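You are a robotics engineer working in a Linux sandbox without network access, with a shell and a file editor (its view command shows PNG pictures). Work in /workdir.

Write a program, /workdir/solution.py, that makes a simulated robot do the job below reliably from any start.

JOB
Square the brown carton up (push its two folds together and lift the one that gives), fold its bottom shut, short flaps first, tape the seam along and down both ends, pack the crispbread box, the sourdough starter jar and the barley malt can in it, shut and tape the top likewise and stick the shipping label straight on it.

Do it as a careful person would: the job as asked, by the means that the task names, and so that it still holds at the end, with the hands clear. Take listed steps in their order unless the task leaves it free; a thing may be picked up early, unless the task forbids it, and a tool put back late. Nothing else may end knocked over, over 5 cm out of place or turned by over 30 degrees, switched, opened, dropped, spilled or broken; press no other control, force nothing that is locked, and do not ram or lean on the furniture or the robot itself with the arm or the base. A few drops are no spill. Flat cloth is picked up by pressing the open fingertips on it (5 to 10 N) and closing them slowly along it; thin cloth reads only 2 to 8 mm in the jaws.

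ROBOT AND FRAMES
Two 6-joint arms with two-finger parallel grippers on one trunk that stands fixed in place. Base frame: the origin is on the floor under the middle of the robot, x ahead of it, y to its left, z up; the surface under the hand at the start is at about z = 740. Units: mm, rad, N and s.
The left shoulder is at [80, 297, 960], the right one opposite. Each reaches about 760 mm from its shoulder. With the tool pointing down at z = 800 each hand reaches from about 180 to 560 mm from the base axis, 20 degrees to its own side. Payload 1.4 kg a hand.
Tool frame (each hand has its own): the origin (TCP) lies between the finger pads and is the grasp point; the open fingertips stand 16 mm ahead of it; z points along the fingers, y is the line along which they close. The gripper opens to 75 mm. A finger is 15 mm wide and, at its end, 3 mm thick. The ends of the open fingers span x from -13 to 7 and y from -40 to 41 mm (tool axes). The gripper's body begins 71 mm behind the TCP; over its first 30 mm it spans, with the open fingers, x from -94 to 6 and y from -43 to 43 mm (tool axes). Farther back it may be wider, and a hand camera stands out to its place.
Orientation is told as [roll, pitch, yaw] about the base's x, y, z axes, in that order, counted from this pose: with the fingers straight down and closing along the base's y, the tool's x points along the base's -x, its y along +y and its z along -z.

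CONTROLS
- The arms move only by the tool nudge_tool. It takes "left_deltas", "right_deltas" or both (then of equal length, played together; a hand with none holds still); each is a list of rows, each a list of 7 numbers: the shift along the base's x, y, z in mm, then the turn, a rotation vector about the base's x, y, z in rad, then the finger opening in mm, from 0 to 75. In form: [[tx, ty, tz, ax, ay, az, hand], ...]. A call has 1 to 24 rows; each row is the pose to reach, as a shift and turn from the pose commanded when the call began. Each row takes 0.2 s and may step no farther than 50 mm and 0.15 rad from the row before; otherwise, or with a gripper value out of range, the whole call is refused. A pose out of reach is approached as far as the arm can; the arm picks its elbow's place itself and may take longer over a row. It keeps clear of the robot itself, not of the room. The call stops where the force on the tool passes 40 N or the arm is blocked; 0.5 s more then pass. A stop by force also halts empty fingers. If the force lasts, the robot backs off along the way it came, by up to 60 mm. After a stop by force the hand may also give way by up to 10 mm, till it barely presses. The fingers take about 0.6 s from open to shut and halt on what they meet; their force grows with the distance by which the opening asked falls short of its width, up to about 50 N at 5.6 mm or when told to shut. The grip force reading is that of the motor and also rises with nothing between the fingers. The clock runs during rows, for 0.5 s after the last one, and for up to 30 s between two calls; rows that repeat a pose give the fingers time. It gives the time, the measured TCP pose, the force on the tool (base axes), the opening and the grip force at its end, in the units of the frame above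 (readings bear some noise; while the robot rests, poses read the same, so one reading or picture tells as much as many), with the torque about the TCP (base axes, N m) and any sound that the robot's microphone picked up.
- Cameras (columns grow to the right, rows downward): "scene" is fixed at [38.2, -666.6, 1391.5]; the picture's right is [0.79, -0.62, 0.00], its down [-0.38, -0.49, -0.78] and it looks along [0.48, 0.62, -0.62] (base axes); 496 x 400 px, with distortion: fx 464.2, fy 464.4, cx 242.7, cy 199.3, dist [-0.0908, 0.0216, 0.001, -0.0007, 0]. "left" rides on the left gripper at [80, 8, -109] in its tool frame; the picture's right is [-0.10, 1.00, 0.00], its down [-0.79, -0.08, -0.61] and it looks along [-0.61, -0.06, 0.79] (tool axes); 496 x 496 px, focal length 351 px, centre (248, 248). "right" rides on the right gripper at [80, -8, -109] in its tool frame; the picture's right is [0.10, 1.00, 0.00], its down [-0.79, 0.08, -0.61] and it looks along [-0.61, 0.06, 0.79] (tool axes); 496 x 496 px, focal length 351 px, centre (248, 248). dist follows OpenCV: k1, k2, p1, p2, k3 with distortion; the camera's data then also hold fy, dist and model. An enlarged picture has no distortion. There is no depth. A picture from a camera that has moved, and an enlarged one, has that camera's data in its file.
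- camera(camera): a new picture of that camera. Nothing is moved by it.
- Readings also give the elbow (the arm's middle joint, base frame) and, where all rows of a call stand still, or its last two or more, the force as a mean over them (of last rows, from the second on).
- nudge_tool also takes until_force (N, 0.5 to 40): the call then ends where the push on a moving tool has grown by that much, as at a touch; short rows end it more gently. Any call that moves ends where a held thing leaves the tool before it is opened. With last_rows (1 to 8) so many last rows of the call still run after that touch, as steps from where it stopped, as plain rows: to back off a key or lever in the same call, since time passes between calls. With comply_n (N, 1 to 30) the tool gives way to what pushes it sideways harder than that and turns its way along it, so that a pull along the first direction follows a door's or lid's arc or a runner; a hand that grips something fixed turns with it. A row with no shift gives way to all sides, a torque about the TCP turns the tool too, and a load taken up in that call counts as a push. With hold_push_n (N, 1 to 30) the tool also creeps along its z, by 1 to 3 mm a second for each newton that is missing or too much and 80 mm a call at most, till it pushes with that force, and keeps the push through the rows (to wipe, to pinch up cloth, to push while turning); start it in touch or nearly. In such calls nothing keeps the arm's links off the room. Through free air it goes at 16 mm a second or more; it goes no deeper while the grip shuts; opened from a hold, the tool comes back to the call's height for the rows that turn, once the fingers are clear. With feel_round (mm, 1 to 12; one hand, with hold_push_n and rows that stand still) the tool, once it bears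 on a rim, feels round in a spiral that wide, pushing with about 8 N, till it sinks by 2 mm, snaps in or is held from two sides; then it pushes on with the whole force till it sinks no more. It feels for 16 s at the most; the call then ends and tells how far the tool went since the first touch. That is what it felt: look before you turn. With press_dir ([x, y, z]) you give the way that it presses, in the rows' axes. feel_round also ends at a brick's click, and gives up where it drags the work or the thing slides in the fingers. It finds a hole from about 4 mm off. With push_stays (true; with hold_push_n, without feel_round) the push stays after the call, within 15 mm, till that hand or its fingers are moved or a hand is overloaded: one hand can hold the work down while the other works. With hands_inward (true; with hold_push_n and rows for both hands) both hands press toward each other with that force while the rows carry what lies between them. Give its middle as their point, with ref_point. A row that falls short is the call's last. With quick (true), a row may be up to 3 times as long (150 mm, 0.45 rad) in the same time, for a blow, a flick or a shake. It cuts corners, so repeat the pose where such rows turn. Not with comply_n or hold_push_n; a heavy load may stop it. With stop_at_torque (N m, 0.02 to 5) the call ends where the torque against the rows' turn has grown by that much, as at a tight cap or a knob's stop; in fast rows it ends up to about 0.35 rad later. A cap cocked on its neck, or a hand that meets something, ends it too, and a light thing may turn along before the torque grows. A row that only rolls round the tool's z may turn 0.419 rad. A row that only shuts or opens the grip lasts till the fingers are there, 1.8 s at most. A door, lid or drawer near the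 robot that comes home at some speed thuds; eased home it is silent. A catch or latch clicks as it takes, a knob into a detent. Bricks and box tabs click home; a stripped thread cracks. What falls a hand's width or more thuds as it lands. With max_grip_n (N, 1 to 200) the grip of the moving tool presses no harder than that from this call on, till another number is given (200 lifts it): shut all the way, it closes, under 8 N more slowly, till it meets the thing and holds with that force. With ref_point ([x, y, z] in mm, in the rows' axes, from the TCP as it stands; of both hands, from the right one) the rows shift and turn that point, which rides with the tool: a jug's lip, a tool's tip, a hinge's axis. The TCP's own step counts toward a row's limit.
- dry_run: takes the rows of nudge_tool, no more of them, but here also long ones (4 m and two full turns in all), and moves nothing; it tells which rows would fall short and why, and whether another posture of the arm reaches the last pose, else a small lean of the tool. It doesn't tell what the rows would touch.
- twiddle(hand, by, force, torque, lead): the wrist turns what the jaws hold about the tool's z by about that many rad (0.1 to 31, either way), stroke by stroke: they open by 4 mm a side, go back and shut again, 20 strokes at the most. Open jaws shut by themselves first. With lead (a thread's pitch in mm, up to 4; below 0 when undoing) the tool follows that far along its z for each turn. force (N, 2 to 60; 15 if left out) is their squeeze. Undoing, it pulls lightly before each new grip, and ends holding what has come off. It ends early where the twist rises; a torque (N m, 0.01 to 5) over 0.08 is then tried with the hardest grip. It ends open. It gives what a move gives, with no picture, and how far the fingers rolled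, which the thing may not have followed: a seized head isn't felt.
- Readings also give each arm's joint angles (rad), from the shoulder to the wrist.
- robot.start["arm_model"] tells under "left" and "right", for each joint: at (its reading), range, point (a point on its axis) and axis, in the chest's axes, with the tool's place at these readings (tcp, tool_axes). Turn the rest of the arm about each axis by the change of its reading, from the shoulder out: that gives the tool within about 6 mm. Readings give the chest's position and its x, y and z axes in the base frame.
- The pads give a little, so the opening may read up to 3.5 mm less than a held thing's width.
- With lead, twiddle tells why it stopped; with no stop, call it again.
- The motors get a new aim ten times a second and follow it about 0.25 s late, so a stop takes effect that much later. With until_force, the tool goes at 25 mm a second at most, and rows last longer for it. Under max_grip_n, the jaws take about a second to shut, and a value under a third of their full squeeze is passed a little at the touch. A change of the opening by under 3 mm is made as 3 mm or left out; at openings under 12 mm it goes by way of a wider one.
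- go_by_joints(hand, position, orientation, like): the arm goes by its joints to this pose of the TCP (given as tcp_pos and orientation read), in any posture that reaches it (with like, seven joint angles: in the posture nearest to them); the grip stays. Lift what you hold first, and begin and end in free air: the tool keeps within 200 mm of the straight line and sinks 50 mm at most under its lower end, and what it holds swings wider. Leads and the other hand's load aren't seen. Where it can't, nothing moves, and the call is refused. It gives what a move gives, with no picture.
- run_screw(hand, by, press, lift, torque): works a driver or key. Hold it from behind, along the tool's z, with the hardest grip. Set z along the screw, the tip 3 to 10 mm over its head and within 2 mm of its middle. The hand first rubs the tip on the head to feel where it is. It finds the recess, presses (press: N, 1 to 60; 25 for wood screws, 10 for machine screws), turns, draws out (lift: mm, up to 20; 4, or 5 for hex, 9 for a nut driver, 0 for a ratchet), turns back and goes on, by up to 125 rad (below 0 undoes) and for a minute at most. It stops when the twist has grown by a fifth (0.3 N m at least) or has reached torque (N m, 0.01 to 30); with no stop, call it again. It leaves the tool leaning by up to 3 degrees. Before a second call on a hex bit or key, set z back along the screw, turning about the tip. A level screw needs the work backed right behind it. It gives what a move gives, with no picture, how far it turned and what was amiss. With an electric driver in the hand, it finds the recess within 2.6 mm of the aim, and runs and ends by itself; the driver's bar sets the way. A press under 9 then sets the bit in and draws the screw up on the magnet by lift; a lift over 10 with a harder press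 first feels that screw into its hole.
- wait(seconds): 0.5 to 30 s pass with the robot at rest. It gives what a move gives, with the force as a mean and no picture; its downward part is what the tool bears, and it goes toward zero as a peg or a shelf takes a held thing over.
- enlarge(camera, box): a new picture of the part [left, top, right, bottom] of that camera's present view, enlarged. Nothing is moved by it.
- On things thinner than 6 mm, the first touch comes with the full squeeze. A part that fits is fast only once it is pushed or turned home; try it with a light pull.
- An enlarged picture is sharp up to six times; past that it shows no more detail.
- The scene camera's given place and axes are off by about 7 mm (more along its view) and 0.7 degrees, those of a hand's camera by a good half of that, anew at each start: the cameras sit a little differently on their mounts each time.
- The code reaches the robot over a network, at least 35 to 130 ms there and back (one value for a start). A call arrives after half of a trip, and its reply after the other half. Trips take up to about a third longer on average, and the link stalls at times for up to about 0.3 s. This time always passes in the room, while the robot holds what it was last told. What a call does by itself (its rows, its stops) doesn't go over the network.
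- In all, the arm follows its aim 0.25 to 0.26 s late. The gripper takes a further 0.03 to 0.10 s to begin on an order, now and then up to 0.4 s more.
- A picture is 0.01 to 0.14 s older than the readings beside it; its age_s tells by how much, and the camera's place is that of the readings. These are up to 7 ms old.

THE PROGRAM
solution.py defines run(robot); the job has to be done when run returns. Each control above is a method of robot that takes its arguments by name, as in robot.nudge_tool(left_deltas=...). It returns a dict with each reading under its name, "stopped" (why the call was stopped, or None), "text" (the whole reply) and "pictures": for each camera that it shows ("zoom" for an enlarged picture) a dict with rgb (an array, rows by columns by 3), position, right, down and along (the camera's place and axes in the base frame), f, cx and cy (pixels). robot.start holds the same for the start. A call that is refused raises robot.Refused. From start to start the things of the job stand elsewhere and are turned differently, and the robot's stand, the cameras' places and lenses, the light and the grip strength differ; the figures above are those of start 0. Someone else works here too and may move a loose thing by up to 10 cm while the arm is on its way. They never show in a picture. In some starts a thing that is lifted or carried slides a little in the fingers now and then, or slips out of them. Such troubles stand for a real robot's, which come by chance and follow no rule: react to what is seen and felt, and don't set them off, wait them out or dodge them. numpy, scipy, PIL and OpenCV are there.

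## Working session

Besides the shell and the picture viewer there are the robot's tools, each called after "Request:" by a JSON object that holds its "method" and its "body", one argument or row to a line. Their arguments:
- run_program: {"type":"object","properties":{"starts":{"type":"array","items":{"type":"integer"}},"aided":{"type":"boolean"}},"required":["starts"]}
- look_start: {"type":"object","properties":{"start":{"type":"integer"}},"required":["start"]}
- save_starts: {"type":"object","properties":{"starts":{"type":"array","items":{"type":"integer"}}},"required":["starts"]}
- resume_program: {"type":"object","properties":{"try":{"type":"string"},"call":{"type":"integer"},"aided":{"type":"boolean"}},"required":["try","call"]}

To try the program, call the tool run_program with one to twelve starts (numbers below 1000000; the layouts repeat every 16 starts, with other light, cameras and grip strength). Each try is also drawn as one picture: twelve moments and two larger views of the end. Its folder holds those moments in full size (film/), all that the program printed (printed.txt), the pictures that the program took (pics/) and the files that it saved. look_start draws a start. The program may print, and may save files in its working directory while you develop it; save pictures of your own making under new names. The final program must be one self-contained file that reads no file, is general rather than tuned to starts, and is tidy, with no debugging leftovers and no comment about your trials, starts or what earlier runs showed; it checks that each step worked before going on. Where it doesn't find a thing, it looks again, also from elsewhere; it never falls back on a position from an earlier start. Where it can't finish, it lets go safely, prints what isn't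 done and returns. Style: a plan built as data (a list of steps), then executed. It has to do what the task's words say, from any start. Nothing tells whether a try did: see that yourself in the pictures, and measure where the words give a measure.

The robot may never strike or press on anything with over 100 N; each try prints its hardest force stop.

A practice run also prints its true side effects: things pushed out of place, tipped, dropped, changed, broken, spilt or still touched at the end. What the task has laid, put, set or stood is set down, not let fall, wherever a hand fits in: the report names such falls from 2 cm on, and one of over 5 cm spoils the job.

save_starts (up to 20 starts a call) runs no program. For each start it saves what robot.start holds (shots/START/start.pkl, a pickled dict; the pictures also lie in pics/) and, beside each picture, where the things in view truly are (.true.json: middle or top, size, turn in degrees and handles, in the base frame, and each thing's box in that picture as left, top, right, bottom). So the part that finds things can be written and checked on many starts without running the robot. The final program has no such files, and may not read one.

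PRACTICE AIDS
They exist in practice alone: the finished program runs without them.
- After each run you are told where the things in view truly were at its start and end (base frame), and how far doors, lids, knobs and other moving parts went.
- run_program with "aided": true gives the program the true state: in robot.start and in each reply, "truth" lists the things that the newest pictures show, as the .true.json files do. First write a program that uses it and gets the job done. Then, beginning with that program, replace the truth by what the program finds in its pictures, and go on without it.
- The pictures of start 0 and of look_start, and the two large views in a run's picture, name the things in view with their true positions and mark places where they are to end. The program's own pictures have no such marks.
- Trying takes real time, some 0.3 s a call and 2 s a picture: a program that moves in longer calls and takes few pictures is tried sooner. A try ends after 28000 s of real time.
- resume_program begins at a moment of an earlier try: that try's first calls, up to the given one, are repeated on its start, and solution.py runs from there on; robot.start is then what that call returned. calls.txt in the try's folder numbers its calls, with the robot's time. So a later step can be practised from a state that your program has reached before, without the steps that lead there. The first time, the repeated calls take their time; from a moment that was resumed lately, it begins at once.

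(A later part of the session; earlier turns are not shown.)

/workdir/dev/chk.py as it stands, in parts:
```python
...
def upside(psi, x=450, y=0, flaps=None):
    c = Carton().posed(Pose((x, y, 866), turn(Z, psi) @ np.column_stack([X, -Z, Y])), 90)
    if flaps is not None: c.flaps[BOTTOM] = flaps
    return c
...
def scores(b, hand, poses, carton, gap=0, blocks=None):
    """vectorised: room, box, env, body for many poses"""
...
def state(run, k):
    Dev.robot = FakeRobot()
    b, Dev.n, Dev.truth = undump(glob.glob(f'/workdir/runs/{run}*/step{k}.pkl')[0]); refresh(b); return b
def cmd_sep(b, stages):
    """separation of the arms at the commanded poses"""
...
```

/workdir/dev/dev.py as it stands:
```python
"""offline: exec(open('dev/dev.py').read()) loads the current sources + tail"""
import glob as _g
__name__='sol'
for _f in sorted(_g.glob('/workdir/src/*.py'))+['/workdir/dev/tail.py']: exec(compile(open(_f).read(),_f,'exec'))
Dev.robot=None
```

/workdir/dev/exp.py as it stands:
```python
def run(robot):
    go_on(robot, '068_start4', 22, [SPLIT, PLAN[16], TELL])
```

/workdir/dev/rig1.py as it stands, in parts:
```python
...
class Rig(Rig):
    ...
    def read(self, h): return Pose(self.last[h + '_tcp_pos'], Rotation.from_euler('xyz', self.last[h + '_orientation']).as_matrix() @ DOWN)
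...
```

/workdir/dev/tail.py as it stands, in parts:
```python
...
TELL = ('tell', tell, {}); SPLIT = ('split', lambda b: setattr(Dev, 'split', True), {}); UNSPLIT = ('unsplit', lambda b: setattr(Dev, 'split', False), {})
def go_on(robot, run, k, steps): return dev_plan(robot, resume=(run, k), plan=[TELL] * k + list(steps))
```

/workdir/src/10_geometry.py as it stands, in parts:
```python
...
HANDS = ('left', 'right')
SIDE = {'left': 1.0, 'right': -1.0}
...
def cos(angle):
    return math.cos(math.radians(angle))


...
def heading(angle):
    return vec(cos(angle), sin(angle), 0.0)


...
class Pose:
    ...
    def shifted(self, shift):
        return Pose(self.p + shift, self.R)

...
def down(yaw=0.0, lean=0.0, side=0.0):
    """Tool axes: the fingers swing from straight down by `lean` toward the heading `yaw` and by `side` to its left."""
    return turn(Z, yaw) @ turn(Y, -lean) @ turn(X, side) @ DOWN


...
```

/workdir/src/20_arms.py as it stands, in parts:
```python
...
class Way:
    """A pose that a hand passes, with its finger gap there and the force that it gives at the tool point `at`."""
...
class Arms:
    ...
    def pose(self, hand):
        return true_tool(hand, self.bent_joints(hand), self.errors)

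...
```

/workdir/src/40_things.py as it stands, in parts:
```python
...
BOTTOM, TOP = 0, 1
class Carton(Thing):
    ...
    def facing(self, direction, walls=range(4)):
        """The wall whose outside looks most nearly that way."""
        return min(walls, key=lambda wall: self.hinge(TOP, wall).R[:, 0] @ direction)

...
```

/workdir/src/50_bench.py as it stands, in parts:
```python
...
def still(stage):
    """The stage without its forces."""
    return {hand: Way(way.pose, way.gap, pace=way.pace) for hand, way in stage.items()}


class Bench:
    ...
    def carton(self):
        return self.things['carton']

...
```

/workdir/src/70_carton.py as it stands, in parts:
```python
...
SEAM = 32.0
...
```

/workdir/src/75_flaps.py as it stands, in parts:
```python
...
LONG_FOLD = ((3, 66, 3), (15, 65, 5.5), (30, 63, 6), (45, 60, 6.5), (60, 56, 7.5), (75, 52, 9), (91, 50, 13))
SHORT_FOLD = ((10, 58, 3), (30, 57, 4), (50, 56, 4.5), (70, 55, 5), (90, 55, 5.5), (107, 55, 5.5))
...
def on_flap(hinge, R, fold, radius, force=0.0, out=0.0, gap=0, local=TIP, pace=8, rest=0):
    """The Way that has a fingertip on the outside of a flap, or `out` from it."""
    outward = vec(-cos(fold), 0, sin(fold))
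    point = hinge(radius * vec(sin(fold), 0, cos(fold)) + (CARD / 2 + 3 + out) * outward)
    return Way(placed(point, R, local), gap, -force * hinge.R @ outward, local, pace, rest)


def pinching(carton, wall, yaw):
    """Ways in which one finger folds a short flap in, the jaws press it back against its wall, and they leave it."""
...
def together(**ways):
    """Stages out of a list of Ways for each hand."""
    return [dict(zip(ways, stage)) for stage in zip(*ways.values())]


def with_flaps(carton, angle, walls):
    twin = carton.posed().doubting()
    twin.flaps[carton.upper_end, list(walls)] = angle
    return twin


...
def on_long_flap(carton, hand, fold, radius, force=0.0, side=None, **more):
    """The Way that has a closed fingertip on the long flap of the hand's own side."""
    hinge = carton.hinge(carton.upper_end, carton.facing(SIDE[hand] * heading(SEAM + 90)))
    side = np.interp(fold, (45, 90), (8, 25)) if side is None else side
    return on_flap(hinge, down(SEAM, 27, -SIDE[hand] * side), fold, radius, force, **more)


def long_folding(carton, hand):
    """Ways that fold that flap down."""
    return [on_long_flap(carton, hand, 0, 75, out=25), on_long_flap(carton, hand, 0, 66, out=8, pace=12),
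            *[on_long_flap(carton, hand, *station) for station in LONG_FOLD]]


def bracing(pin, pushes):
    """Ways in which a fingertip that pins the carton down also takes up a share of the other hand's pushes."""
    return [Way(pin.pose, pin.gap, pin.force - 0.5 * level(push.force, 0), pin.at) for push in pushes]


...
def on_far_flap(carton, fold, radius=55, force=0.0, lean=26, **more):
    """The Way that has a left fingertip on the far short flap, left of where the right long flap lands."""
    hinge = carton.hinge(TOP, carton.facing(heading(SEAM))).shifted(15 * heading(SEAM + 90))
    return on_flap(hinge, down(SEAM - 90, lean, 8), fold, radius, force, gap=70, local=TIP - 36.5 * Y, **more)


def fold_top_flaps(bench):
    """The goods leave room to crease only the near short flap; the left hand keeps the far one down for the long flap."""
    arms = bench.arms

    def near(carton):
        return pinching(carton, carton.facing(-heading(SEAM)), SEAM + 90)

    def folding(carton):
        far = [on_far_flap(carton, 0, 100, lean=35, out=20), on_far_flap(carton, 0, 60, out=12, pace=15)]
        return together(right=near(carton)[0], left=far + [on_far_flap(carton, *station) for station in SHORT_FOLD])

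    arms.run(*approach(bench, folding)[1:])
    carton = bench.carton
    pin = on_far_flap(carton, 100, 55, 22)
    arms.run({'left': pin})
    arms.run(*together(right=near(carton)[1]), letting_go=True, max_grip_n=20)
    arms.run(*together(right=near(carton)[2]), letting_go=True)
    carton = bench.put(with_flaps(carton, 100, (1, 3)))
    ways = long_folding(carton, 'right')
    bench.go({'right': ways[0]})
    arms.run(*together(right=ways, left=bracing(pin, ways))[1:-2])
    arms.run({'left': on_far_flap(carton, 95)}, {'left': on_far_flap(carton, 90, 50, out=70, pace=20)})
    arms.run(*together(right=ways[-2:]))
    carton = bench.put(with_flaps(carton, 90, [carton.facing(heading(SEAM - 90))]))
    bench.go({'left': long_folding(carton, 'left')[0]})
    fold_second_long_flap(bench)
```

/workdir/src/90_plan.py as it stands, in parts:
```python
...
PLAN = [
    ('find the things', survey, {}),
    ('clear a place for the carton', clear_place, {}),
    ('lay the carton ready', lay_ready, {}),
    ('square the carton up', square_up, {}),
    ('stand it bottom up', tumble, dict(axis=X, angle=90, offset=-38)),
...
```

```bash
cd /workdir; cat >> dev/chk.py <<'E'
def both_sep(b, stages): return list(map(min, zip(cmd_sep(b, stages), cmd_sep(b, [still(s) for s in stages]))))
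E
cat > tmp/t1.py <<'E'
exec(open('/workdir/dev/chk.py').read())
b = state('068_start4', 22); c = b.carton
res = []
pin = on_far_flap(c, 100, 55, 22)
wall = c.facing(-heading(SEAM + 90))
for dyaw, lean, side, shift in itertools.product((-60, -40, -20, 0, 20, 40), (15, 27, 40, 50), (8, 16, 25), (-45, -30, -15, 0)):
    hinge = c.hinge(TOP, wall).shifted(shift * heading(SEAM))
    ways = [on_flap(hinge, down(SEAM + dyaw, lean, np.interp(s[0], (45, 90), (side, 25))), *s) for s in LONG_FOLD[:6]]
    sep = min(both_sep(b, [{'left': pin}] + together(right=ways)))
    S = np.array([scores(b, 'right', [w.pose], with_flaps(with_flaps(c, 100, (1, 3)), s[0], [wall]))[0] for w, s in zip(ways, LONG_FOLD)]).min(0)
    res.append((int(min(sep, S[0] * 100 + 5, 3 * S[1] + 25)), (dyaw, lean, side, shift), sep, S.round(2).tolist()))
for sh in (-45, -30, -15, 0):
    for r in [r for r in sorted(res, reverse=True) if r[1][3] == sh][:4]: print(r)
print(*[r for r in res if r[1][:3] in ((0, 27, 8), (0, 40, 8), (0, 40, 16))], sep='\n')
near = pinching(c, c.facing(-heading(SEAM)), SEAM + 90)
far = [on_far_flap(c, *s) for s in SHORT_FOLD]
print(both_sep(b, together(right=near[0][2:], left=far) + [{'left': pin}] + together(right=near[1] + near[2])))
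E
python3 tmp/t1.py
```

```text
(46, (40, 50, 16, -45), 46, [0.64, 7.41, 123.91, 153.25])
(45, (20, 50, 25, -45), 56, [0.7, 6.93, 121.84, 166.37])
(44, (40, 50, 25, -45), 44, [0.39, 8.84, 121.84, 132.65])
(43, (20, 40, 25, -45), 43, [0.76, 6.91, 128.97, 153.57])
(45, (20, 50, 25, -30), 45, [0.7, 6.87, 121.84, 165.7])
(39, (20, 50, 16, -30), 45, [0.82, 4.86, 123.91, 172.06])
(38, (0, 40, 25, -30), 38, [0.99, 4.85, 128.97, 169.06])
(37, (40, 50, 16, -30), 37, [0.64, 7.36, 123.91, 152.0])
(36, (0, 50, 25, -15), 38, [0.96, 3.77, 121.84, 176.88])
(35, (20, 50, 25, -15), 35, [0.71, 6.82, 121.84, 164.86])
(34, (20, 50, 16, -15), 34, [0.82, 4.81, 123.91, 171.48])
(33, (20, 50, 8, -15), 34, [0.88, 2.93, 125.57, 174.88])
(28, (0, 50, 25, 0), 28, [0.96, 3.72, 121.84, 176.49])
(26, (20, 50, 25, 0), 26, [0.71, 6.76, 121.84, 163.82])
(26, (0, 50, 16, 0), 26, [1.12, 1.67, 123.91, 177.39])
(25, (20, 50, 16, 0), 25, [0.83, 4.76, 123.91, 170.77])
(28, (0, 27, 8, -45), 28, [0.82, 3.33, 129.56, 156.63])
(16, (0, 27, 8, -30), 16, [0.79, 3.3, 129.56, 155.11])
(6, (0, 27, 8, -15), 6, [0.75, 3.28, 129.56, 153.3])
(0, (0, 27, 8, 0), 0, [0.71, 3.25, 129.56, 150.23])
(30, (0, 40, 8, -45), 48, [1.14, 1.84, 129.09, 156.67])
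(30, (0, 40, 8, -30), 36, [1.18, 1.81, 129.09, 168.89])
(24, (0, 40, 8, -15), 24, [1.18, 1.78, 129.09, 170.69])
(13, (0, 40, 8, 0), 13, [1.15, 1.75, 129.09, 169.87])
(34, (0, 40, 16, -45), 49, [1.12, 3.18, 129.04, 164.06])
(34, (0, 40, 16, -30), 37, [1.12, 3.14, 129.04, 170.65])
(27, (0, 40, 16, -15), 27, [1.12, 3.1, 129.04, 169.93])
(16, (0, 40, 16, 0), 16, [1.13, 3.06, 129.04, 169.07])
[93, 59, 38, 28, 25, 26, 22, 16, 15, 19, 23, 22, 23, 19, 16, 17, 25, 61]
```

```bash
cd /workdir; cat > tmp/t1.py <<'E'
exec(open('/workdir/dev/chk.py').read())
b = state('068_start4', 22)
for c in (b.carton, upside(32, 450, 34, (0, 95, 0, 95))):
 for ll, lr, shift in ((27, 27, 0), (40, 40, -25), (27, 40, -25), (20, 40, -25)):
  def on_long_flap(carton, hand, fold, radius, force=0.0, side=None, **more):
    hinge = carton.hinge(carton.upper_end, carton.facing(SIDE[hand] * heading(SEAM + 90)))
    side = np.interp(fold, (45, 90), (8, 25)) if side is None else side
    return on_flap(hinge.shifted(shift * heading(SEAM)), down(SEAM, ll if hand == 'left' else lr, -SIDE[hand] * side), fold, radius, force, **more)
  stops = [on_long_flap(c, 'left', 0, 75, 0, 33, out=25), on_long_flap(c, 'left', 0, 30, 0, 33, out=8, pace=12)] + [on_long_flap(c, 'left', 2, 30, force * cos(fold), 33) for fold, _, force in LONG_FOLD]
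  st = together(left=stops, right=long_folding(c, 'right'))
  pushes = long_folding(c, 'left')
  st2 = together(left=pushes, right=bracing(on_long_flap(c, 'right', 91, 50, 16), pushes))
  st2 += [{hand: on_long_flap(c, hand, fold, radius, force, 25, out=out) for hand in HANDS} for fold, radius, force, out in ((88, 50, 6, 0), (70, 50, 3, 0), (55, 52, 0, 0), (45, 55, 0, 10), (35, 65, 0, 40))]
  print(ll, lr, min(both_sep(b, st)), both_sep(b, st2), [scores(b, h, [s[h].pose for s in st + st2], None).min(0).round(2).tolist() for h in HANDS])
E
python3 tmp/t1.py
```

```text
27 27 54 [109, 90, 78, 59, 44, 33, 44, 48, 47, 48, 56, 67, 89, 144] [[0.69, 99.0, 115.26, 90.67], [0.58, 99.0, 115.26, 137.96]]
40 40 57 [107, 89, 78, 62, 45, 33, 43, 49, 48, 48, 57, 68, 91, 145] [[0.53, 99.0, 114.8, 49.62], [0.99, 99.0, 114.8, 167.33]]
27 40 58 [122, 103, 90, 62, 45, 36, 43, 48, 47, 47, 56, 67, 90, 145] [[0.64, 99.0, 115.26, 74.11], [0.99, 99.0, 114.8, 167.33]]
20 40 59 [120, 101, 90, 62, 46, 36, 44, 48, 47, 47, 56, 67, 90, 145] [[0.67, 99.0, 115.43, 89.58], [0.99, 99.0, 114.8, 167.33]]
27 27 59 [113, 93, 82, 61, 45, 37, 45, 48, 47, 47, 56, 67, 90, 146] [[0.47, 99.0, 155.16, 137.57], [0.25, 99.0, 188.51, 86.98]]
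40 40 64 [112, 92, 81, 65, 48, 37, 45, 50, 48, 48, 58, 69, 91, 146] [[0.58, 99.0, 131.61, 103.49], [0.81, 99.0, 188.05, 156.1]]
27 40 64 [122, 103, 93, 65, 48, 38, 45, 49, 47, 48, 57, 68, 91, 146] [[0.45, 99.0, 147.07, 134.05], [0.81, 99.0, 188.05, 156.1]]
20 40 66 [121, 102, 92, 65, 49, 39, 45, 49, 47, 48, 57, 68, 90, 146] [[0.38, 99.0, 154.79, 132.16], [0.81, 99.0, 188.05, 156.1]]
```

```bash
cd /workdir; python3 - <<'E'
p='src/75_flaps.py'; s=open(p).read()
s=s.replace("    return on_flap(hinge, down(SEAM, 27, -SIDE[hand] * side), fold, radius, force, **more)",
"    R = down(SEAM, {'left': 27, 'right': 42}[hand], -SIDE[hand] * side)\n    return on_flap(hinge.shifted(-25 * heading(SEAM)), R, fold, radius, force, **more)")
s=s.replace("    arms.run({'left': on_far_flap(carton, 95)}, {'left': on_far_flap(carton, 90, 50, out=70, pace=20)})\n",
"    arms.run({'left': Way(pin.pose)}, {'left': Way(pin.pose.shifted(60 * heading(SEAM + 20) + 75 * Z), pace=15)})\n")
open(p,'w').write(s)
E
dev/build
```

```text
2087 lines
```

Request:
{"method": "resume_program", "body": {
  "try": "068_start4",
  "call": 323,
  "aided": true
}}

```text
start 4: the program ran to its end; ended at 651 s after 59 calls; force stops 0; side effects: none; picture: runs/071_start4/film.png
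truly, at the start (base frame, mm): crispbread box middle [374.0, 374.0, 773.0], turned -178.0 degrees; brown carton inside top [400.0, 75.0, 818.0], turned -90.0 degrees; sourdough starter jar middle [333.0, -216.0, 776.0], turned -179.0 degrees; barley malt can middle [304.0, -420.0, 775.0], turned 76.0 degrees; shipping label middle [520.0, 345.0, 815.0], turned -90.0 degrees; brown carton back bottom flap middle [356.0, -75.0, 751.0], turned to 0.0 degrees (shut 90.0, open 0.0); brown carton front bottom flap middle [356.0, 75.0, 742.0], turned to 0.0 degrees (shut 90.0, open 0.0); brown carton back wall middle [445.0, -75.0, 751.0], turned to 178.0 degrees (shut 90.0, open 0.0); brown carton left bottom flap middle [360.0, 110.0, 748.0], turned to 0.0 degrees (shut 90.0, open 0.0); brown carton left wall middle [445.0, 110.0, 748.0], turned to 2.0 degrees (shut 90.0, open 0.0); brown carton back top flap middle [534.0, -75.0, 751.0], turned to 0.0 degrees (shut 90.0, open 0.0); brown carton left top flap middle [530.0, 110.0, 748.0], turned to 0.0 degrees (shut 90.0, open 0.0); brown carton front top flap middle [534.0, 75.0, 742.0], turned to 0.0 degrees (shut 90.0, open 0.0); label feeder middle [546.0, 345.0, 777.0], turned -90.0 degrees; bakery door lever middle [139.0, 586.0, 1021.0], turned to -0.0 degrees (shut 0.0, open 40.0)
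truly, at the end (base frame, mm): brown carton middle [410.0, 103.0, 792.0], turned 32.0 degrees; crispbread box middle [446.0, 35.0, 776.0], turned 123.0 degrees; sourdough starter jar middle [490.0, 115.0, 783.0], turned -91.0 degrees; shipping label middle [520.0, 345.0, 815.0], turned -90.0 degrees; brown carton front top flap middle [425.0, 78.0, 868.0], turned to 50.0 degrees (shut 90.0, open 0.0); brown carton left top flap middle [389.0, 1.0, 837.0], turned to 92.8 degrees (shut 90.0, open 0.0); brown carton back top flap middle [480.0, 1.0, 866.0], turned to 53.0 degrees (shut 90.0, open 0.0); brown carton left wall middle [358.0, -20.0, 792.0], turned to 87.4 degrees (shut 90.0, open 0.0); brown carton right top flap middle [516.0, 77.0, 840.0], turned to 88.8 degrees (shut 90.0, open 0.0); brown carton back wall middle [496.0, -24.0, 792.0], turned to 92.6 degrees (shut 90.0, open 0.0); brown carton left bottom flap middle [389.0, 2.0, 745.0], turned to 89.7 degrees (shut 90.0, open 0.0); brown carton right wall middle [548.0, 98.0, 792.0], turned to 87.4 degrees (shut 90.0, open 0.0); label feeder middle [546.0, 345.0, 777.0], turned -90.0 degrees; red tape gun middle [585.0, -338.0, 769.0], turned 8.0 degrees
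truly, parts that move: brown carton back bottom flap turns from 90 (shut) to 0 (open) degrees: 0 at the start, 0 to 90.1 on the way, 90.1 at the end; brown carton front bottom flap turns from 90 (shut) to 0 (open) degrees: 0 at the start, 0 to 90.2 on the way, 90 at the end; brown carton back wall turns from 90 (shut) to 0 (open) degrees: 178 at the start, 92.6 to 178 on the way, 92.6 at the end; brown carton left bottom flap turns from 90 (shut) to 0 (open) degrees: 0 at the start, 0 to 89.9 on the way, 89.7 at the end; brown carton left wall turns from 90 (shut) to 0 (open) degrees: 2 at the start, 2 to 87.4 on the way, 87.4 at the end; brown carton back top flap turns from 90 (shut) to 0 (open) degrees: 0 at the start, -1.1 to 90.3 on the way, 53 at the end; brown carton left top flap turns from 90 (shut) to 0 (open) degrees: 0 at the start, 0 to 172 on the way, 92.8 at the end; brown carton front top flap turns from 90 (shut) to 0 (open) degrees: 0 at the start, -0.6 to 90.3 on the way, 50 at the end
```

```bash
cd /workdir; dev/s | cut -c1-150 | sed -n '/^\[34[5-9]/,$p' | grep -v 'l tip=.5[23]'
```

```text
[346]  r tip=[490.2 -66.4 918.4] e=[-0.3 -0.8 0.2] F=[0.5 0.7 2.3] gap=0.0
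[347]  r tip=[479.2 -51.9 909.3] e=[-2.3 -0.8 0.2] F=[0.8 -0.4 1.8] gap=0.0
[347]  true [453.5 38.3 792.0] yaw 31.9 fold 87 ltf=93 rtf=106
[348]  r tip=[473.3 -39.7 909.8] e=[-2.0 1.5 0.4] F=[6.2 -1.6 -0.1] gap=0.0
[348]  true [453.5 38.3 792.0] yaw 31.9 fold 87 bbf=90? btf=5 fbf=90 lbf=90 ltf=93 rtf=106
[349]  r tip=[467.8 -32.0 908.6] e=[-0.4 -2.2 1.5] F=[7.7 -3.1 1.5] gap=0.0
[349]  true [452.5 39.3 792.0] yaw 31.9 fold 87 bbf=90? btf=13 fbf=90 lbf=90 ltf=93 rtf=106
[350]  r tip=[460.0 -19.1 903.5] e=[-0.4 -2.1 3.4] F=[3.0 -6.3 6.7] gap=0.0
[350]  true [452.5 39.3 792.0] yaw 31.9 fold 87 bbf=90? btf=28 fbf=90 lbf=90 ltf=93 rtf=106
[351]  r tip=[450.8 -3.3 889.4] e=[-3.2 3.5 0.4] F=[3.1 -3.8 6.6] gap=0.0
[351]  true [452.5 39.3 792.0] yaw 31.9 fold 87 bbf=90? btf=50 fbf=90 lbf=90 ltf=93 rtf=106
[352]  r tip=[445.2 6.0 873.9] e=[-5.1 6.9 -1.4] F=[1.7 -0.3 6.6] gap=0.0
[352]  true [452.5 39.3 792.0] yaw 31.9 fold 87 bbf=90? btf=68 fbf=90 lbf=90 ltf=93 rtf=106
[355]  l tip=[564.6 145.2 916.9] e=[3.3 -0.8 2.6] F=[-8.3 1.6 -2.9] gap=70.2
[356]  r tip=[443.4 7.9 854.2] e=[-5.3 6.5 -6.9] F=[2.4 2.7 6.5] gap=0.0
[356]  true [452.5 39.3 792.0] yaw 31.9 fold 87 bbf=90? btf=88 fbf=90 lbf=90 ltf=93 rtf=90
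[357]  r tip=[454.6 1.6 851.9] e=[5.8 -0.6 4.7] F=[-3.4 -0.1 13.2] gap=0.0
[357]  true [452.5 39.3 792.0] yaw 31.9 fold 87 bbf=90? btf=90 fbf=90 lbf=90 ltf=93 rtf=90
[358]  l tip=[561.5 145.3 914.3] e=[0.5 -0.6 0.1] F=[-2.8 0.0 0.1] gap=0.0
[360]  l tip=[372.9 114.0 916.9] e=[-0.8 1.4 -1.3] F=[3.2 -2.1 1.7] gap=0.0
[361]  l tip=[382.8 100.8 906.9] e=[0.1 2.6 -2.2] F=[-3.0 4.5 -1.0] gap=0.0
[361]  r tip=[456.0 1.7 852.3] e=[7.3 -0.5 5.0] F=[-1.7 0.2 15.7] gap=0.0
[361]  true [452.5 39.3 792.0] yaw 31.9 fold 87 bbf=90? btf=90 fbf=90 lbf=90 ltf=93 rtf=90
[362]  l tip=[391.2 87.4 909.3] e=[2.3 -0.9 -0.1] F=[-5.0 6.7 -1.9] gap=0.0
[362]  r tip=[452.5 4.9 852.3] e=[4.0 2.5 5.0] F=[-1.4 0.3 15.4] gap=0.0
[362]  true [452.5 39.3 792.0] yaw 31.9 fold 87 bbf=90? btf=90 fbf=90 ftf=5 lbf=90 ltf=93 rtf=90
[363]  l tip=[396.6 78.3 907.8] e=[0.7 1.5 0.6] F=[-6.7 10.8 0.4] gap=0.0
[363]  r tip=[450.2 6.9 852.0] e=[1.9 4.4 4.6] F=[-0.2 0.2 15.6] gap=0.0
[363]  true [452.5 39.3 792.0] yaw 31.9 fold 87 bbf=90? btf=90 fbf=90 ftf=15 lbf=90 ltf=93 rtf=90
[364]  l tip=[405.0 64.6 900.9] e=[1.0 0.6 0.7] F=[-6.0 8.7 3.4] gap=0.0
[364]  r tip=[450.1 6.9 852.0] e=[1.8 4.4 4.6] F=[-0.6 -0.2 15.5] gap=0.0
[364]  true [452.5 39.3 792.0] yaw 31.9 fold 87 bbf=90? btf=90 fbf=90 ftf=32 lbf=90 ltf=93 rtf=90
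[365]  l tip=[413.0 51.8 889.1] e=[2.8 -2.1 0.0] F=[-5.4 7.5 3.1] gap=0.0
[365]  r tip=[450.3 6.7 851.9] e=[2.0 4.2 4.5] F=[-1.0 -1.6 14.7] gap=0.0
[365]  true [452.5 39.3 792.0] yaw 31.9 fold 87 bbf=90? btf=90 fbf=90 ftf=49 lbf=90 ltf=93 rtf=90
[366]  l tip=[417.6 43.9 876.7] e=[3.7 -4.0 1.3] F=[2.8 -0.7 4.4] gap=0.0
[366]  r tip=[450.5 6.5 851.9] e=[2.2 4.0 4.6] F=[-1.8 -1.9 15.4] gap=0.0
[366]  true [452.5 39.3 792.0] yaw 31.9 fold 87 bbf=90? btf=90 fbf=90 ftf=64 lbf=90 ltf=93 rtf=90
[367]  l tip=[420.6 39.1 861.2] e=[5.1 -6.3 -0.2] F=[4.0 -3.8 4.6] gap=0.0
[367]  r tip=[451.3 5.7 852.2] e=[3.0 3.2 4.8] F=[-0.7 -0.5 16.2] gap=0.0
[367]  true [452.5 39.3 792.0] yaw 31.9 fold 87 bbf=90? btf=90 fbf=90 ftf=80 lbf=90 ltf=93 rtf=90
[369]  l tip=[417.5 39.7 849.3] e=[1.6 -4.6 2.2] F=[2.4 -4.8 11.1] gap=0.0
[369]  r tip=[451.9 5.2 852.2] e=[3.6 2.7 4.8] F=[-3.0 0.4 15.1] gap=0.0
[369]  true [452.5 39.3 792.0] yaw 31.9 fold 87 bbf=90? btf=90 fbf=90 ftf=90 lbf=90 ltf=93 rtf=90
[371]  l tip=[418.6 39.9 851.0] e=[2.8 -4.7 1.3] F=[1.0 -1.5 -0.3] gap=0.0
[371]  r tip=[448.5 3.5 851.9] e=[0.1 1.3 2.1] F=[2.0 1.4 2.9] gap=0.0
[371]  true [452.5 39.3 792.0] yaw 31.9 fold 87 bbf=90? btf=90 fbf=90 ftf=90 lbf=90 ltf=93 rtf=90
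[372]  l tip=[417.0 43.1 867.5] e=[3.5 -5.2 2.6] F=[-0.2 -0.9 -1.1] gap=0.0
[372]  r tip=[444.6 0.7 862.1] e=[-6.0 2.3 -2.5] F=[-0.1 -0.8 -0.2] gap=0.0
[372]  true [452.5 39.3 792.0] yaw 31.9 fold 87 bbf=90? btf=78 fbf=90 ftf=72 lbf=90 ltf=93 rtf=89
[373]  l tip=[412.6 48.6 880.4] e=[2.1 -4.4 3.4] F=[-1.3 0.7 -3.4] gap=0.0
[373]  r tip=[452.3 -3.8 878.8] e=[-1.4 2.5 1.8] F=[-0.5 0.2 -1.6] gap=0.0
[373]  true [452.5 39.3 792.0] yaw 31.9 fold 87 bbf=90? btf=58 fbf=90 ftf=58 lbf=90 ltf=93 rtf=89
[374]  l tip=[404.9 58.8 895.1] e=[0.4 -3.9 2.5] F=[2.8 -4.3 0.7] gap=0.0
[374]  r tip=[460.8 -15.1 892.4] e=[0.9 1.0 -0.1] F=[-0.5 1.8 -3.1] gap=0.0
[374]  true [452.5 39.3 792.0] yaw 31.9 fold 87 bbf=90? btf=53 fbf=90 ftf=50 lbf=90 ltf=93 rtf=89
[375]  l tip=[390.1 83.3 922.6] e=[0.3 -3.2 0.5] F=[2.6 -3.6 0.5] gap=0.0
[375]  r tip=[476.1 -38.7 921.5] e=[1.5 1.1 -0.6] F=[-0.9 1.2 -3.1] gap=0.0
[375]  true [452.5 39.3 792.0] yaw 31.9 fold 87 bbf=90? btf=53 fbf=90 ftf=50 lbf=90 ltf=93 rtf=89
[376]  l tip=[400.2 108.3 955.6] e=[0.8 -2.0 -0.6] F=[-3.7 0.9 -1.9] gap=75.0
[376]  r tip=[394.4 -68.0 938.2] e=[-0.6 -1.6 0.4] F=[4.2 2.0 -0.7] gap=75.0
[379] see carton [453.9 37.9 792.5] yaw 32.0 fold 88 | err [1.3 -1.4 0.5] 0.0deg fold 87 bt=53 ft=50 lt=93 rt=89 m=0.94 moved 1
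== step 24 after call 379 clock 650.6 real 172 tell
    crispbread box [-8.2 1.7 28.0] [446.0, 35.0, 776.0] y123.0 t0
    sourdough starter jar [71.5 46.3 35.0] [490.0, 115.0, 783.0] y-91.0 t0
    barley malt can [47.3 -18.8 34.0] [504.0, 47.0, 782.0] y167.0 t0
[379]  true [452.5 39.3 792.0] yaw 31.9 fold 87 bbf=90? btf=53 fbf=90? ftf=50 lbf=90 ltf=93 rtf=89
== step 25 after call 382 clock 650.6 real 175 END
```

```bash
cd /workdir; cat > dev/exp.py <<'E'
def run(robot):
    go_on(robot, '071_start4', 24, [PLAN[8], PLAN[9], TELL, PLAN[10], TELL])
E
dev/build; cat shots/4/*scene*.true.json 2>/dev/null | head -5; ls shots/4 shots/4/pics
```

```text
2087 lines
shots/4:
pics
start.pkl

shots/4/pics:
000_left.json
000_left.png
000_left.true.json
000_right.json
000_right.png
000_right.true.json
000_scene.json
000_scene.png
000_scene.true.json
```

Request:
{"method": "resume_program", "body": {
  "try": "071_start4",
  "call": 379,
  "aided": true
}}

```text
start 4: the program ran to its end; ended at 813 s after 91 calls; force stops 0; side effects: none; picture: runs/072_start4/film.png
truly, at the start (base frame, mm): crispbread box middle [374.0, 374.0, 773.0], turned -178.0 degrees; brown carton inside top [400.0, 75.0, 818.0], turned -90.0 degrees; sourdough starter jar middle [333.0, -216.0, 776.0], turned -179.0 degrees; barley malt can middle [304.0, -420.0, 775.0], turned 76.0 degrees; shipping label middle [520.0, 345.0, 815.0], turned -90.0 degrees; brown carton back bottom flap middle [356.0, -75.0, 751.0], turned to 0.0 degrees (shut 90.0, open 0.0); brown carton front bottom flap middle [356.0, 75.0, 742.0], turned to 0.0 degrees (shut 90.0, open 0.0); brown carton back wall middle [445.0, -75.0, 751.0], turned to 178.0 degrees (shut 90.0, open 0.0);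 brown carton left bottom flap middle [360.0, 110.0, 748.0], turned to 0.0 degrees (shut 90.0, open 0.0); brown carton left wall middle [445.0, 110.0, 748.0], turned to 2.0 degrees (shut 90.0, open 0.0); brown carton back top flap middle [534.0, -75.0, 751.0], turned to 0.0 degrees (shut 90.0, open 0.0); brown carton left top flap middle [530.0, 110.0, 748.0], turned to 0.0 degrees (shut 90.0, open 0.0); brown carton front top flap middle [534.0, 75.0, 742.0], turned to 0.0 degrees (shut 90.0, open 0.0); label feeder middle [546.0, 345.0, 777.0], turned -90.0 degrees; bakery door lever middle [139.0, 586.0, 1021.0], turned to -0.0 degrees (shut 0.0, open 40.0)
truly, at the end (base frame, mm): brown carton middle [410.0, 104.0, 792.0], turned 32.0 degrees; crispbread box middle [446.0, 37.0, 776.0], turned 123.0 degrees; sourdough starter jar middle [491.0, 116.0, 783.0], turned -91.0 degrees; shipping label middle [520.0, 345.0, 815.0], turned -90.0 degrees; red tape gun middle [583.0, -335.0, 769.0], turned 9.0 degrees; bakery door lever middle [139.0, 586.0, 1021.0], turned to -0.0 degrees (shut 0.0, open 40.0); brown carton front top flap middle [425.0, 80.0, 869.0], turned to 47.5 degrees (shut 90.0, open 0.0); brown carton back wall middle [497.0, -23.0, 792.0], turned to 92.6 degrees (shut 90.0, open 0.0); label feeder middle [546.0, 345.0, 777.0], turned -90.0 degrees; brown carton left wall middle [359.0, -19.0, 792.0], turned to 87.4 degrees (shut 90.0, open 0.0); brown carton back top flap middle [481.0, 3.0, 866.0], turned to 53.0 degrees (shut 90.0, open 0.0); brown carton left top flap middle [390.0, 3.0, 837.0], turned to 92.8 degrees (shut 90.0, open 0.0); brown carton right top flap middle [517.0, 78.0, 840.0], turned to 88.8 degrees (shut 90.0, open 0.0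); linen cloth middle [619.0, -780.0, 901.0], its own corners [[844.0, -922.0, 901.0], [826.0, -623.0, 901.0], [404.0, -644.0, 903.0], [422.0, -943.0, 901.0]], 100% lying open
truly, parts that move: brown carton back bottom flap turns from 90 (shut) to 0 (open) degrees: 0 at the start, 0 to 90.1 on the way, 90 at the end; brown carton front bottom flap turns from 90 (shut) to 0 (open) degrees: 0 at the start, 0 to 0 on the way, 0 at the end; brown carton back wall turns from 90 (shut) to 0 (open) degrees: 178 at the start, 92.6 to 178 on the way, 92.6 at the end; brown carton left bottom flap turns from 90 (shut) to 0 (open) degrees: 0 at the start, 0 to 89.9 on the way, 89.7 at the end; brown carton left wall turns from 90 (shut) to 0 (open) degrees: 2 at the start, 2 to 87.4 on the way, 87.4 at the end; brown carton back top flap turns from 90 (shut) to 0 (open) degrees: 0 at the start, -1.1 to 90.4 on the way, 53 at the end; brown carton left top flap turns from 90 (shut) to 0 (open) degrees: 0 at the start, 0 to 172 on the way, 92.8 at the end; brown carton front top flap turns from 90 (shut) to 0 (open) degrees: 0 at the start, -0.6 to 90.3 on the way, 47.5 at the end
```

```bash
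cd /workdir; dev/s | cut -c1-170
```

```text
#### 072_start4
== step 24 after call 379 clock 650.6 real 0 fetch the tape gun
[381]  r tip=[393.4 -68.1 938.2] e=[-1.7 -1.6 0.4] F=[3.5 0.4 -0.5] gap=60.3
[384] see tape gun [587.0 -340.0 769.0] yaw 7.9 | err [2.0 -2.0 0.0] yaw 8.0 tilt 0 m=0.54 moved 1
[385]  r tip=[495.3 -372.7 760.6] e=[-1.7 -1.7 1.0] F=[-5.0 0.7 2.6] gap=60.3
[386]  r tip=[500.0 -371.3 761.4] e=[2.9 -0.2 1.6] F=[-4.4 -0.8 1.6] gap=60.3
[387]  r tip=[498.4 -370.8 759.0] e=[1.3 0.3 -0.6] F=[-3.7 1.3 1.2] gap=60.3
[388]  r tip=[498.4 -370.7 759.0] e=[1.3 0.5 -0.6] F=[-5.6 1.3 1.7] gap=21.9
[389]  r tip=[500.0 -371.5 786.6] e=[2.9 -0.3 1.9] F=[-1.1 0.5 -8.2] gap=21.9
[390] in right tape gun [587.0 -341.1 792.3] yaw 7.8 | err [0.0 -3.1 -5.7] yaw 8.0 tilt 0 my tilt 2.0 grip at [-102.1 -18.3 2.1] change [4.1 0.0 3.0] [0.0 2.3 -0.0] m=0.7
[393]  l tip=[237.8 325.6 949.7] e=[-0.9 1.2 0.5] F=[3.4 -0.5 1.5] gap=60.0
[397] in right tape gun [486.9 -141.1 1071.8] yaw 0.3 | err [1.9 0.9 0.8] yaw -3.0 tilt 89 my tilt 90.3 grip at [-103.1 -18.3 1.7] change [-1.1 0.0 0.2] [0.0 -0.1 0.0] m=
[398]  l tip=[439.3 -155.8 1090.6] e=[0.8 1.7 -3.3] F=[-5.0 5.7 -1.4] gap=60.0
[399]  l tip=[438.5 -157.6 1097.4] e=[0.2 -0.1 3.4] F=[-4.0 4.6 -2.4] gap=60.0
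[400]  l tip=[439.9 -157.2 1096.0] e=[1.5 0.3 2.1] F=[0.0 0.7 2.4] gap=60.0
[401]  l tip=[439.4 -157.3 1094.6] e=[1.0 0.2 0.7] F=[-0.2 1.4 4.2] gap=21.9
[403]  l tip=[439.9 -157.0 1092.5] e=[1.4 0.5 -1.3] F=[-0.9 0.7 -3.1] gap=21.9
[403]  r tip=[408.1 -131.5 1123.9] e=[-1.2 -0.3 3.2] F=[-0.9 -1.5 -2.0] gap=59.7
[404]  r tip=[382.5 -187.3 1151.0] e=[3.0 -0.3 0.3] F=[-3.2 2.6 -3.9] gap=59.7
[406] in left tape gun [490.8 -142.1 1066.8] yaw 17.5 | err [5.8 -0.1 -3.2] yaw -2.0 tilt 89 my tilt 98.8 grip at [-52.3 -18.3 -12.9] change [4.4 0.0 2.5] [-0.0 12.0 -0.0
== step 25 after call 406 clock 694.3 real 83 tape the bottom
[410] see carton [453.1 37.3 792.5] yaw 31.7 fold 87 | err [0.5 -2.0 0.5] 0.2deg fold 87 bt=53 ft=50 lt=93 rt=89 m=0.91 moved 1
[411] in left tape gun [632.5 152.7 1025.6] yaw -149.2 | err [1.5 -3.3 -6.4] yaw -83.0 tilt 76 my tilt 90.2 grip at [-52.3 -18.3 -12.9] change [0.0 0.0 0.0] [0.0 0.0 0.0]
[415]  r tip=[391.1 -7.0 846.4] e=[-5.7 -9.1 -0.1] F=[-1.5 -1.7 29.3] gap=51.0
[417]  l tip=[607.4 130.4 974.4] e=[4.0 3.8 -0.3] F=[11.0 3.5 -5.5] gap=21.9
[418]  l tip=[607.7 130.2 1023.5] e=[0.1 1.0 -3.1] F=[2.8 1.1 -7.9] gap=21.9
[419]  l tip=[602.5 125.3 1041.3] e=[-1.6 -1.8 2.6] F=[2.3 0.6 -4.8] gap=21.9
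[420]  l tip=[589.9 115.4 1039.3] e=[-7.2 -7.3 -9.0] F=[6.3 0.0 -1.5] gap=21.9
[421]  l tip=[493.4 60.3 1049.9] e=[0.1 1.8 -4.4] F=[5.2 0.3 0.1] gap=21.9
[425]  r tip=[399.2 4.5 889.0] e=[2.0 1.9 1.9] F=[-0.7 -0.2 -3.0] gap=50.1
[426]  r tip=[397.9 3.7 889.9] e=[0.8 1.1 2.8] F=[0.4 0.4 -3.1] gap=0.0
[429]  l tip=[306.6 -57.5 1034.3] e=[0.3 -0.4 -0.1] F=[2.4 -0.4 4.0] gap=21.9
[433]  r tip=[481.2 -9.7 850.3] e=[-6.4 -0.2 3.5] F=[-1.0 -1.3 21.1] gap=0.0
[434]  l tip=[277.8 -68.6 996.3] e=[-10.1 -0.0 -31.4] F=[-2.6 0.2 -1.0] gap=21.9
[436]  l tip=[252.8 -89.0 987.9] e=[1.5 2.1 -3.3] F=[1.4 0.1 -0.1] gap=21.9
  !! left room -0.01 q 1.28 0.36 2.73 -1.55 1.81 -0.79
[437]  l tip=[249.1 -94.3 959.4] e=[-2.2 -3.4 17.3] F=[-8.5 -1.5 7.2] gap=21.9
[438]  l tip=[245.1 -94.2 1108.4] e=[-1.3 -0.2 6.7] F=[-1.4 -0.6 -7.4] gap=21.9
[441]  r tip=[487.3 -6.5 891.8] e=[-0.5 2.7 4.6] F=[-0.6 0.0 -2.6] gap=0.0
== step 26 after call 442 clock 771.8 real 273 tell
    crispbread box [-6.2 3.5 28.0] [446.0, 37.0, 776.0] y123.0 t0
    sourdough starter jar [73.7 47.0 35.0] [491.0, 116.0, 783.0] y-91.0 t0
    barley malt can [50.3 -17.3 34.0] [505.0, 49.0, 782.0] y167.0 t0
[442]  true [453.5 40.3 792.0] yaw 31.9 fold 87 bbf=90? btf=53 fbf=90? ftf=48 lbf=90? ltf=93 rtf=89
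== step 27 after call 445 clock 771.8 real 276 put the tape gun back
[449] in left tape gun [483.5 -136.0 1069.5] yaw -21.1 | err [2.5 0.0 -0.5] yaw -20.0 tilt 80 my tilt 79.4 grip at [-48.9 -18.3 1.5] change [-4.9 0.0 -1.1] [-0.0 -15.5 0.
[450]  r tip=[409.1 -104.2 1119.2] e=[0.4 -1.8 0.6] F=[-0.4 -1.8 2.1] gap=59.7
[451]  r tip=[410.6 -104.6 1120.7] e=[1.8 -2.2 2.0] F=[-0.8 -3.3 2.5] gap=21.9
[453]  l tip=[437.1 -139.4 1096.1] e=[3.6 3.6 -0.3] F=[-4.8 3.8 -0.8] gap=59.7
[453]  r tip=[409.7 -102.9 1119.7] e=[0.9 -0.5 1.0] F=[-0.7 -2.0 -1.4] gap=21.9
[454]  l tip=[436.6 -72.8 1095.8] e=[1.4 0.3 1.0] F=[4.3 -3.4 -0.1] gap=59.7
[456] in right tape gun [485.2 -128.9 1069.5] yaw -16.5 | err [1.2 1.1 1.5] yaw -20.0 tilt 80 my tilt 82.0 grip at [-104.4 -18.3 3.3] change [3.2 0.0 1.4] [-0.0 3.1 0.0] 
[460] in right tape gun [588.8 -337.6 800.2] yaw 9.2 | err [-1.2 -1.6 -4.8] yaw 9.0 tilt 2 my tilt 0.1 grip at [-103.2 -18.3 3.7] change [1.4 -0.0 -0.1] [-0.0 0.2 -0.0] m
[461]  r tip=[503.7 -370.7 793.7] e=[0.8 -1.1 1.5] F=[-1.4 -0.4 -0.2] gap=21.9
[463]  r tip=[496.0 -369.1 761.0] e=[-6.6 0.5 -0.9] F=[-1.6 -1.8 6.7] gap=21.9
[464]  r tip=[498.0 -369.2 758.9] e=[-4.7 0.3 -3.1] F=[-0.5 -1.0 0.3] gap=59.7
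[465]  r tip=[471.9 -375.6 807.3] e=[3.0 -0.4 2.2] F=[4.8 -0.8 -2.3] gap=59.7
[467] see tape gun [584.7 -337.1 769.0] yaw 8.9 | err [1.7 -2.1 0.0] yaw 9.0 tilt 0 m=0.61 moved 5
== step 28 after call 467 clock 812.4 real 354 tell
    crispbread box [-6.2 3.5 28.0] [446.0, 37.0, 776.0] y123.0 t0(old)
    sourdough starter jar [73.7 47.0 35.0] [491.0, 116.0, 783.0] y-91.0 t0
    barley malt can [50.3 -17.3 34.0] [505.0, 49.0, 782.0] y167.0 t0
[467]  true [453.5 40.3 792.0] yaw 31.9 fold 87 bbf=90? btf=53 fbf=90? ftf=48 lbf=90? ltf=93 rtf=89
== step 29 after call 470 clock 812.4 real 356 END
```

```bash
cd /workdir; grep -n "heard\|in left" runs/072_start4/log.txt | cut -c1-260; rm -f tmp/a.png; python3 -c "
import cv2,glob,numpy as np
fs=['runs/072_start4/see%d.jpg'%n for n in (406,411,445)]; ims=[cv2.imread(f) for f in fs]; print([i.shape for i in ims])
cv2.imwrite('tmp/a.png',np.vstack([np.hstack(ims[:2]),ims[2][:, :ims[0].shape[1]+ims[1].shape[1]]]) if abs(ims[2].shape[1]-ims[0].shape[1]-ims[1].shape[1])<1 else np.vstack([np.hstack(ims[:2])[:,:1190],ims[2][:,:1190]]))"
```

```text
19:[406] in left tape gun [490.8 -142.1 1066.8] yaw 17.5 | err [5.8 -0.1 -3.2] yaw -2.0 tilt 89 my tilt 98.8 grip at [-52.3 -18.3 -12.9] change [4.4 0.0 2.5] [-0.0 12.0 -0.0] m=0.40 doubt [2.1 2.0 0.9] gap 21.9
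22:[411] in left tape gun [632.5 152.7 1025.6] yaw -149.2 | err [1.5 -3.3 -6.4] yaw -83.0 tilt 76 my tilt 90.2 grip at [-52.3 -18.3 -12.9] change [0.0 0.0 0.0] [0.0 0.0 0.0] NOT FOUND gap 21.9
45:[449] in left tape gun [483.5 -136.0 1069.5] yaw -21.1 | err [2.5 0.0 -0.5] yaw -20.0 tilt 80 my tilt 79.4 grip at [-48.9 -18.3 1.5] change [-4.9 0.0 -1.1] [-0.0 -15.5 0.0] m=0.41 doubt [2.3 1.7 1.5] gap 21.9
[(397, 794, 3), (397, 397, 3), (397, 1190, 3)]
```

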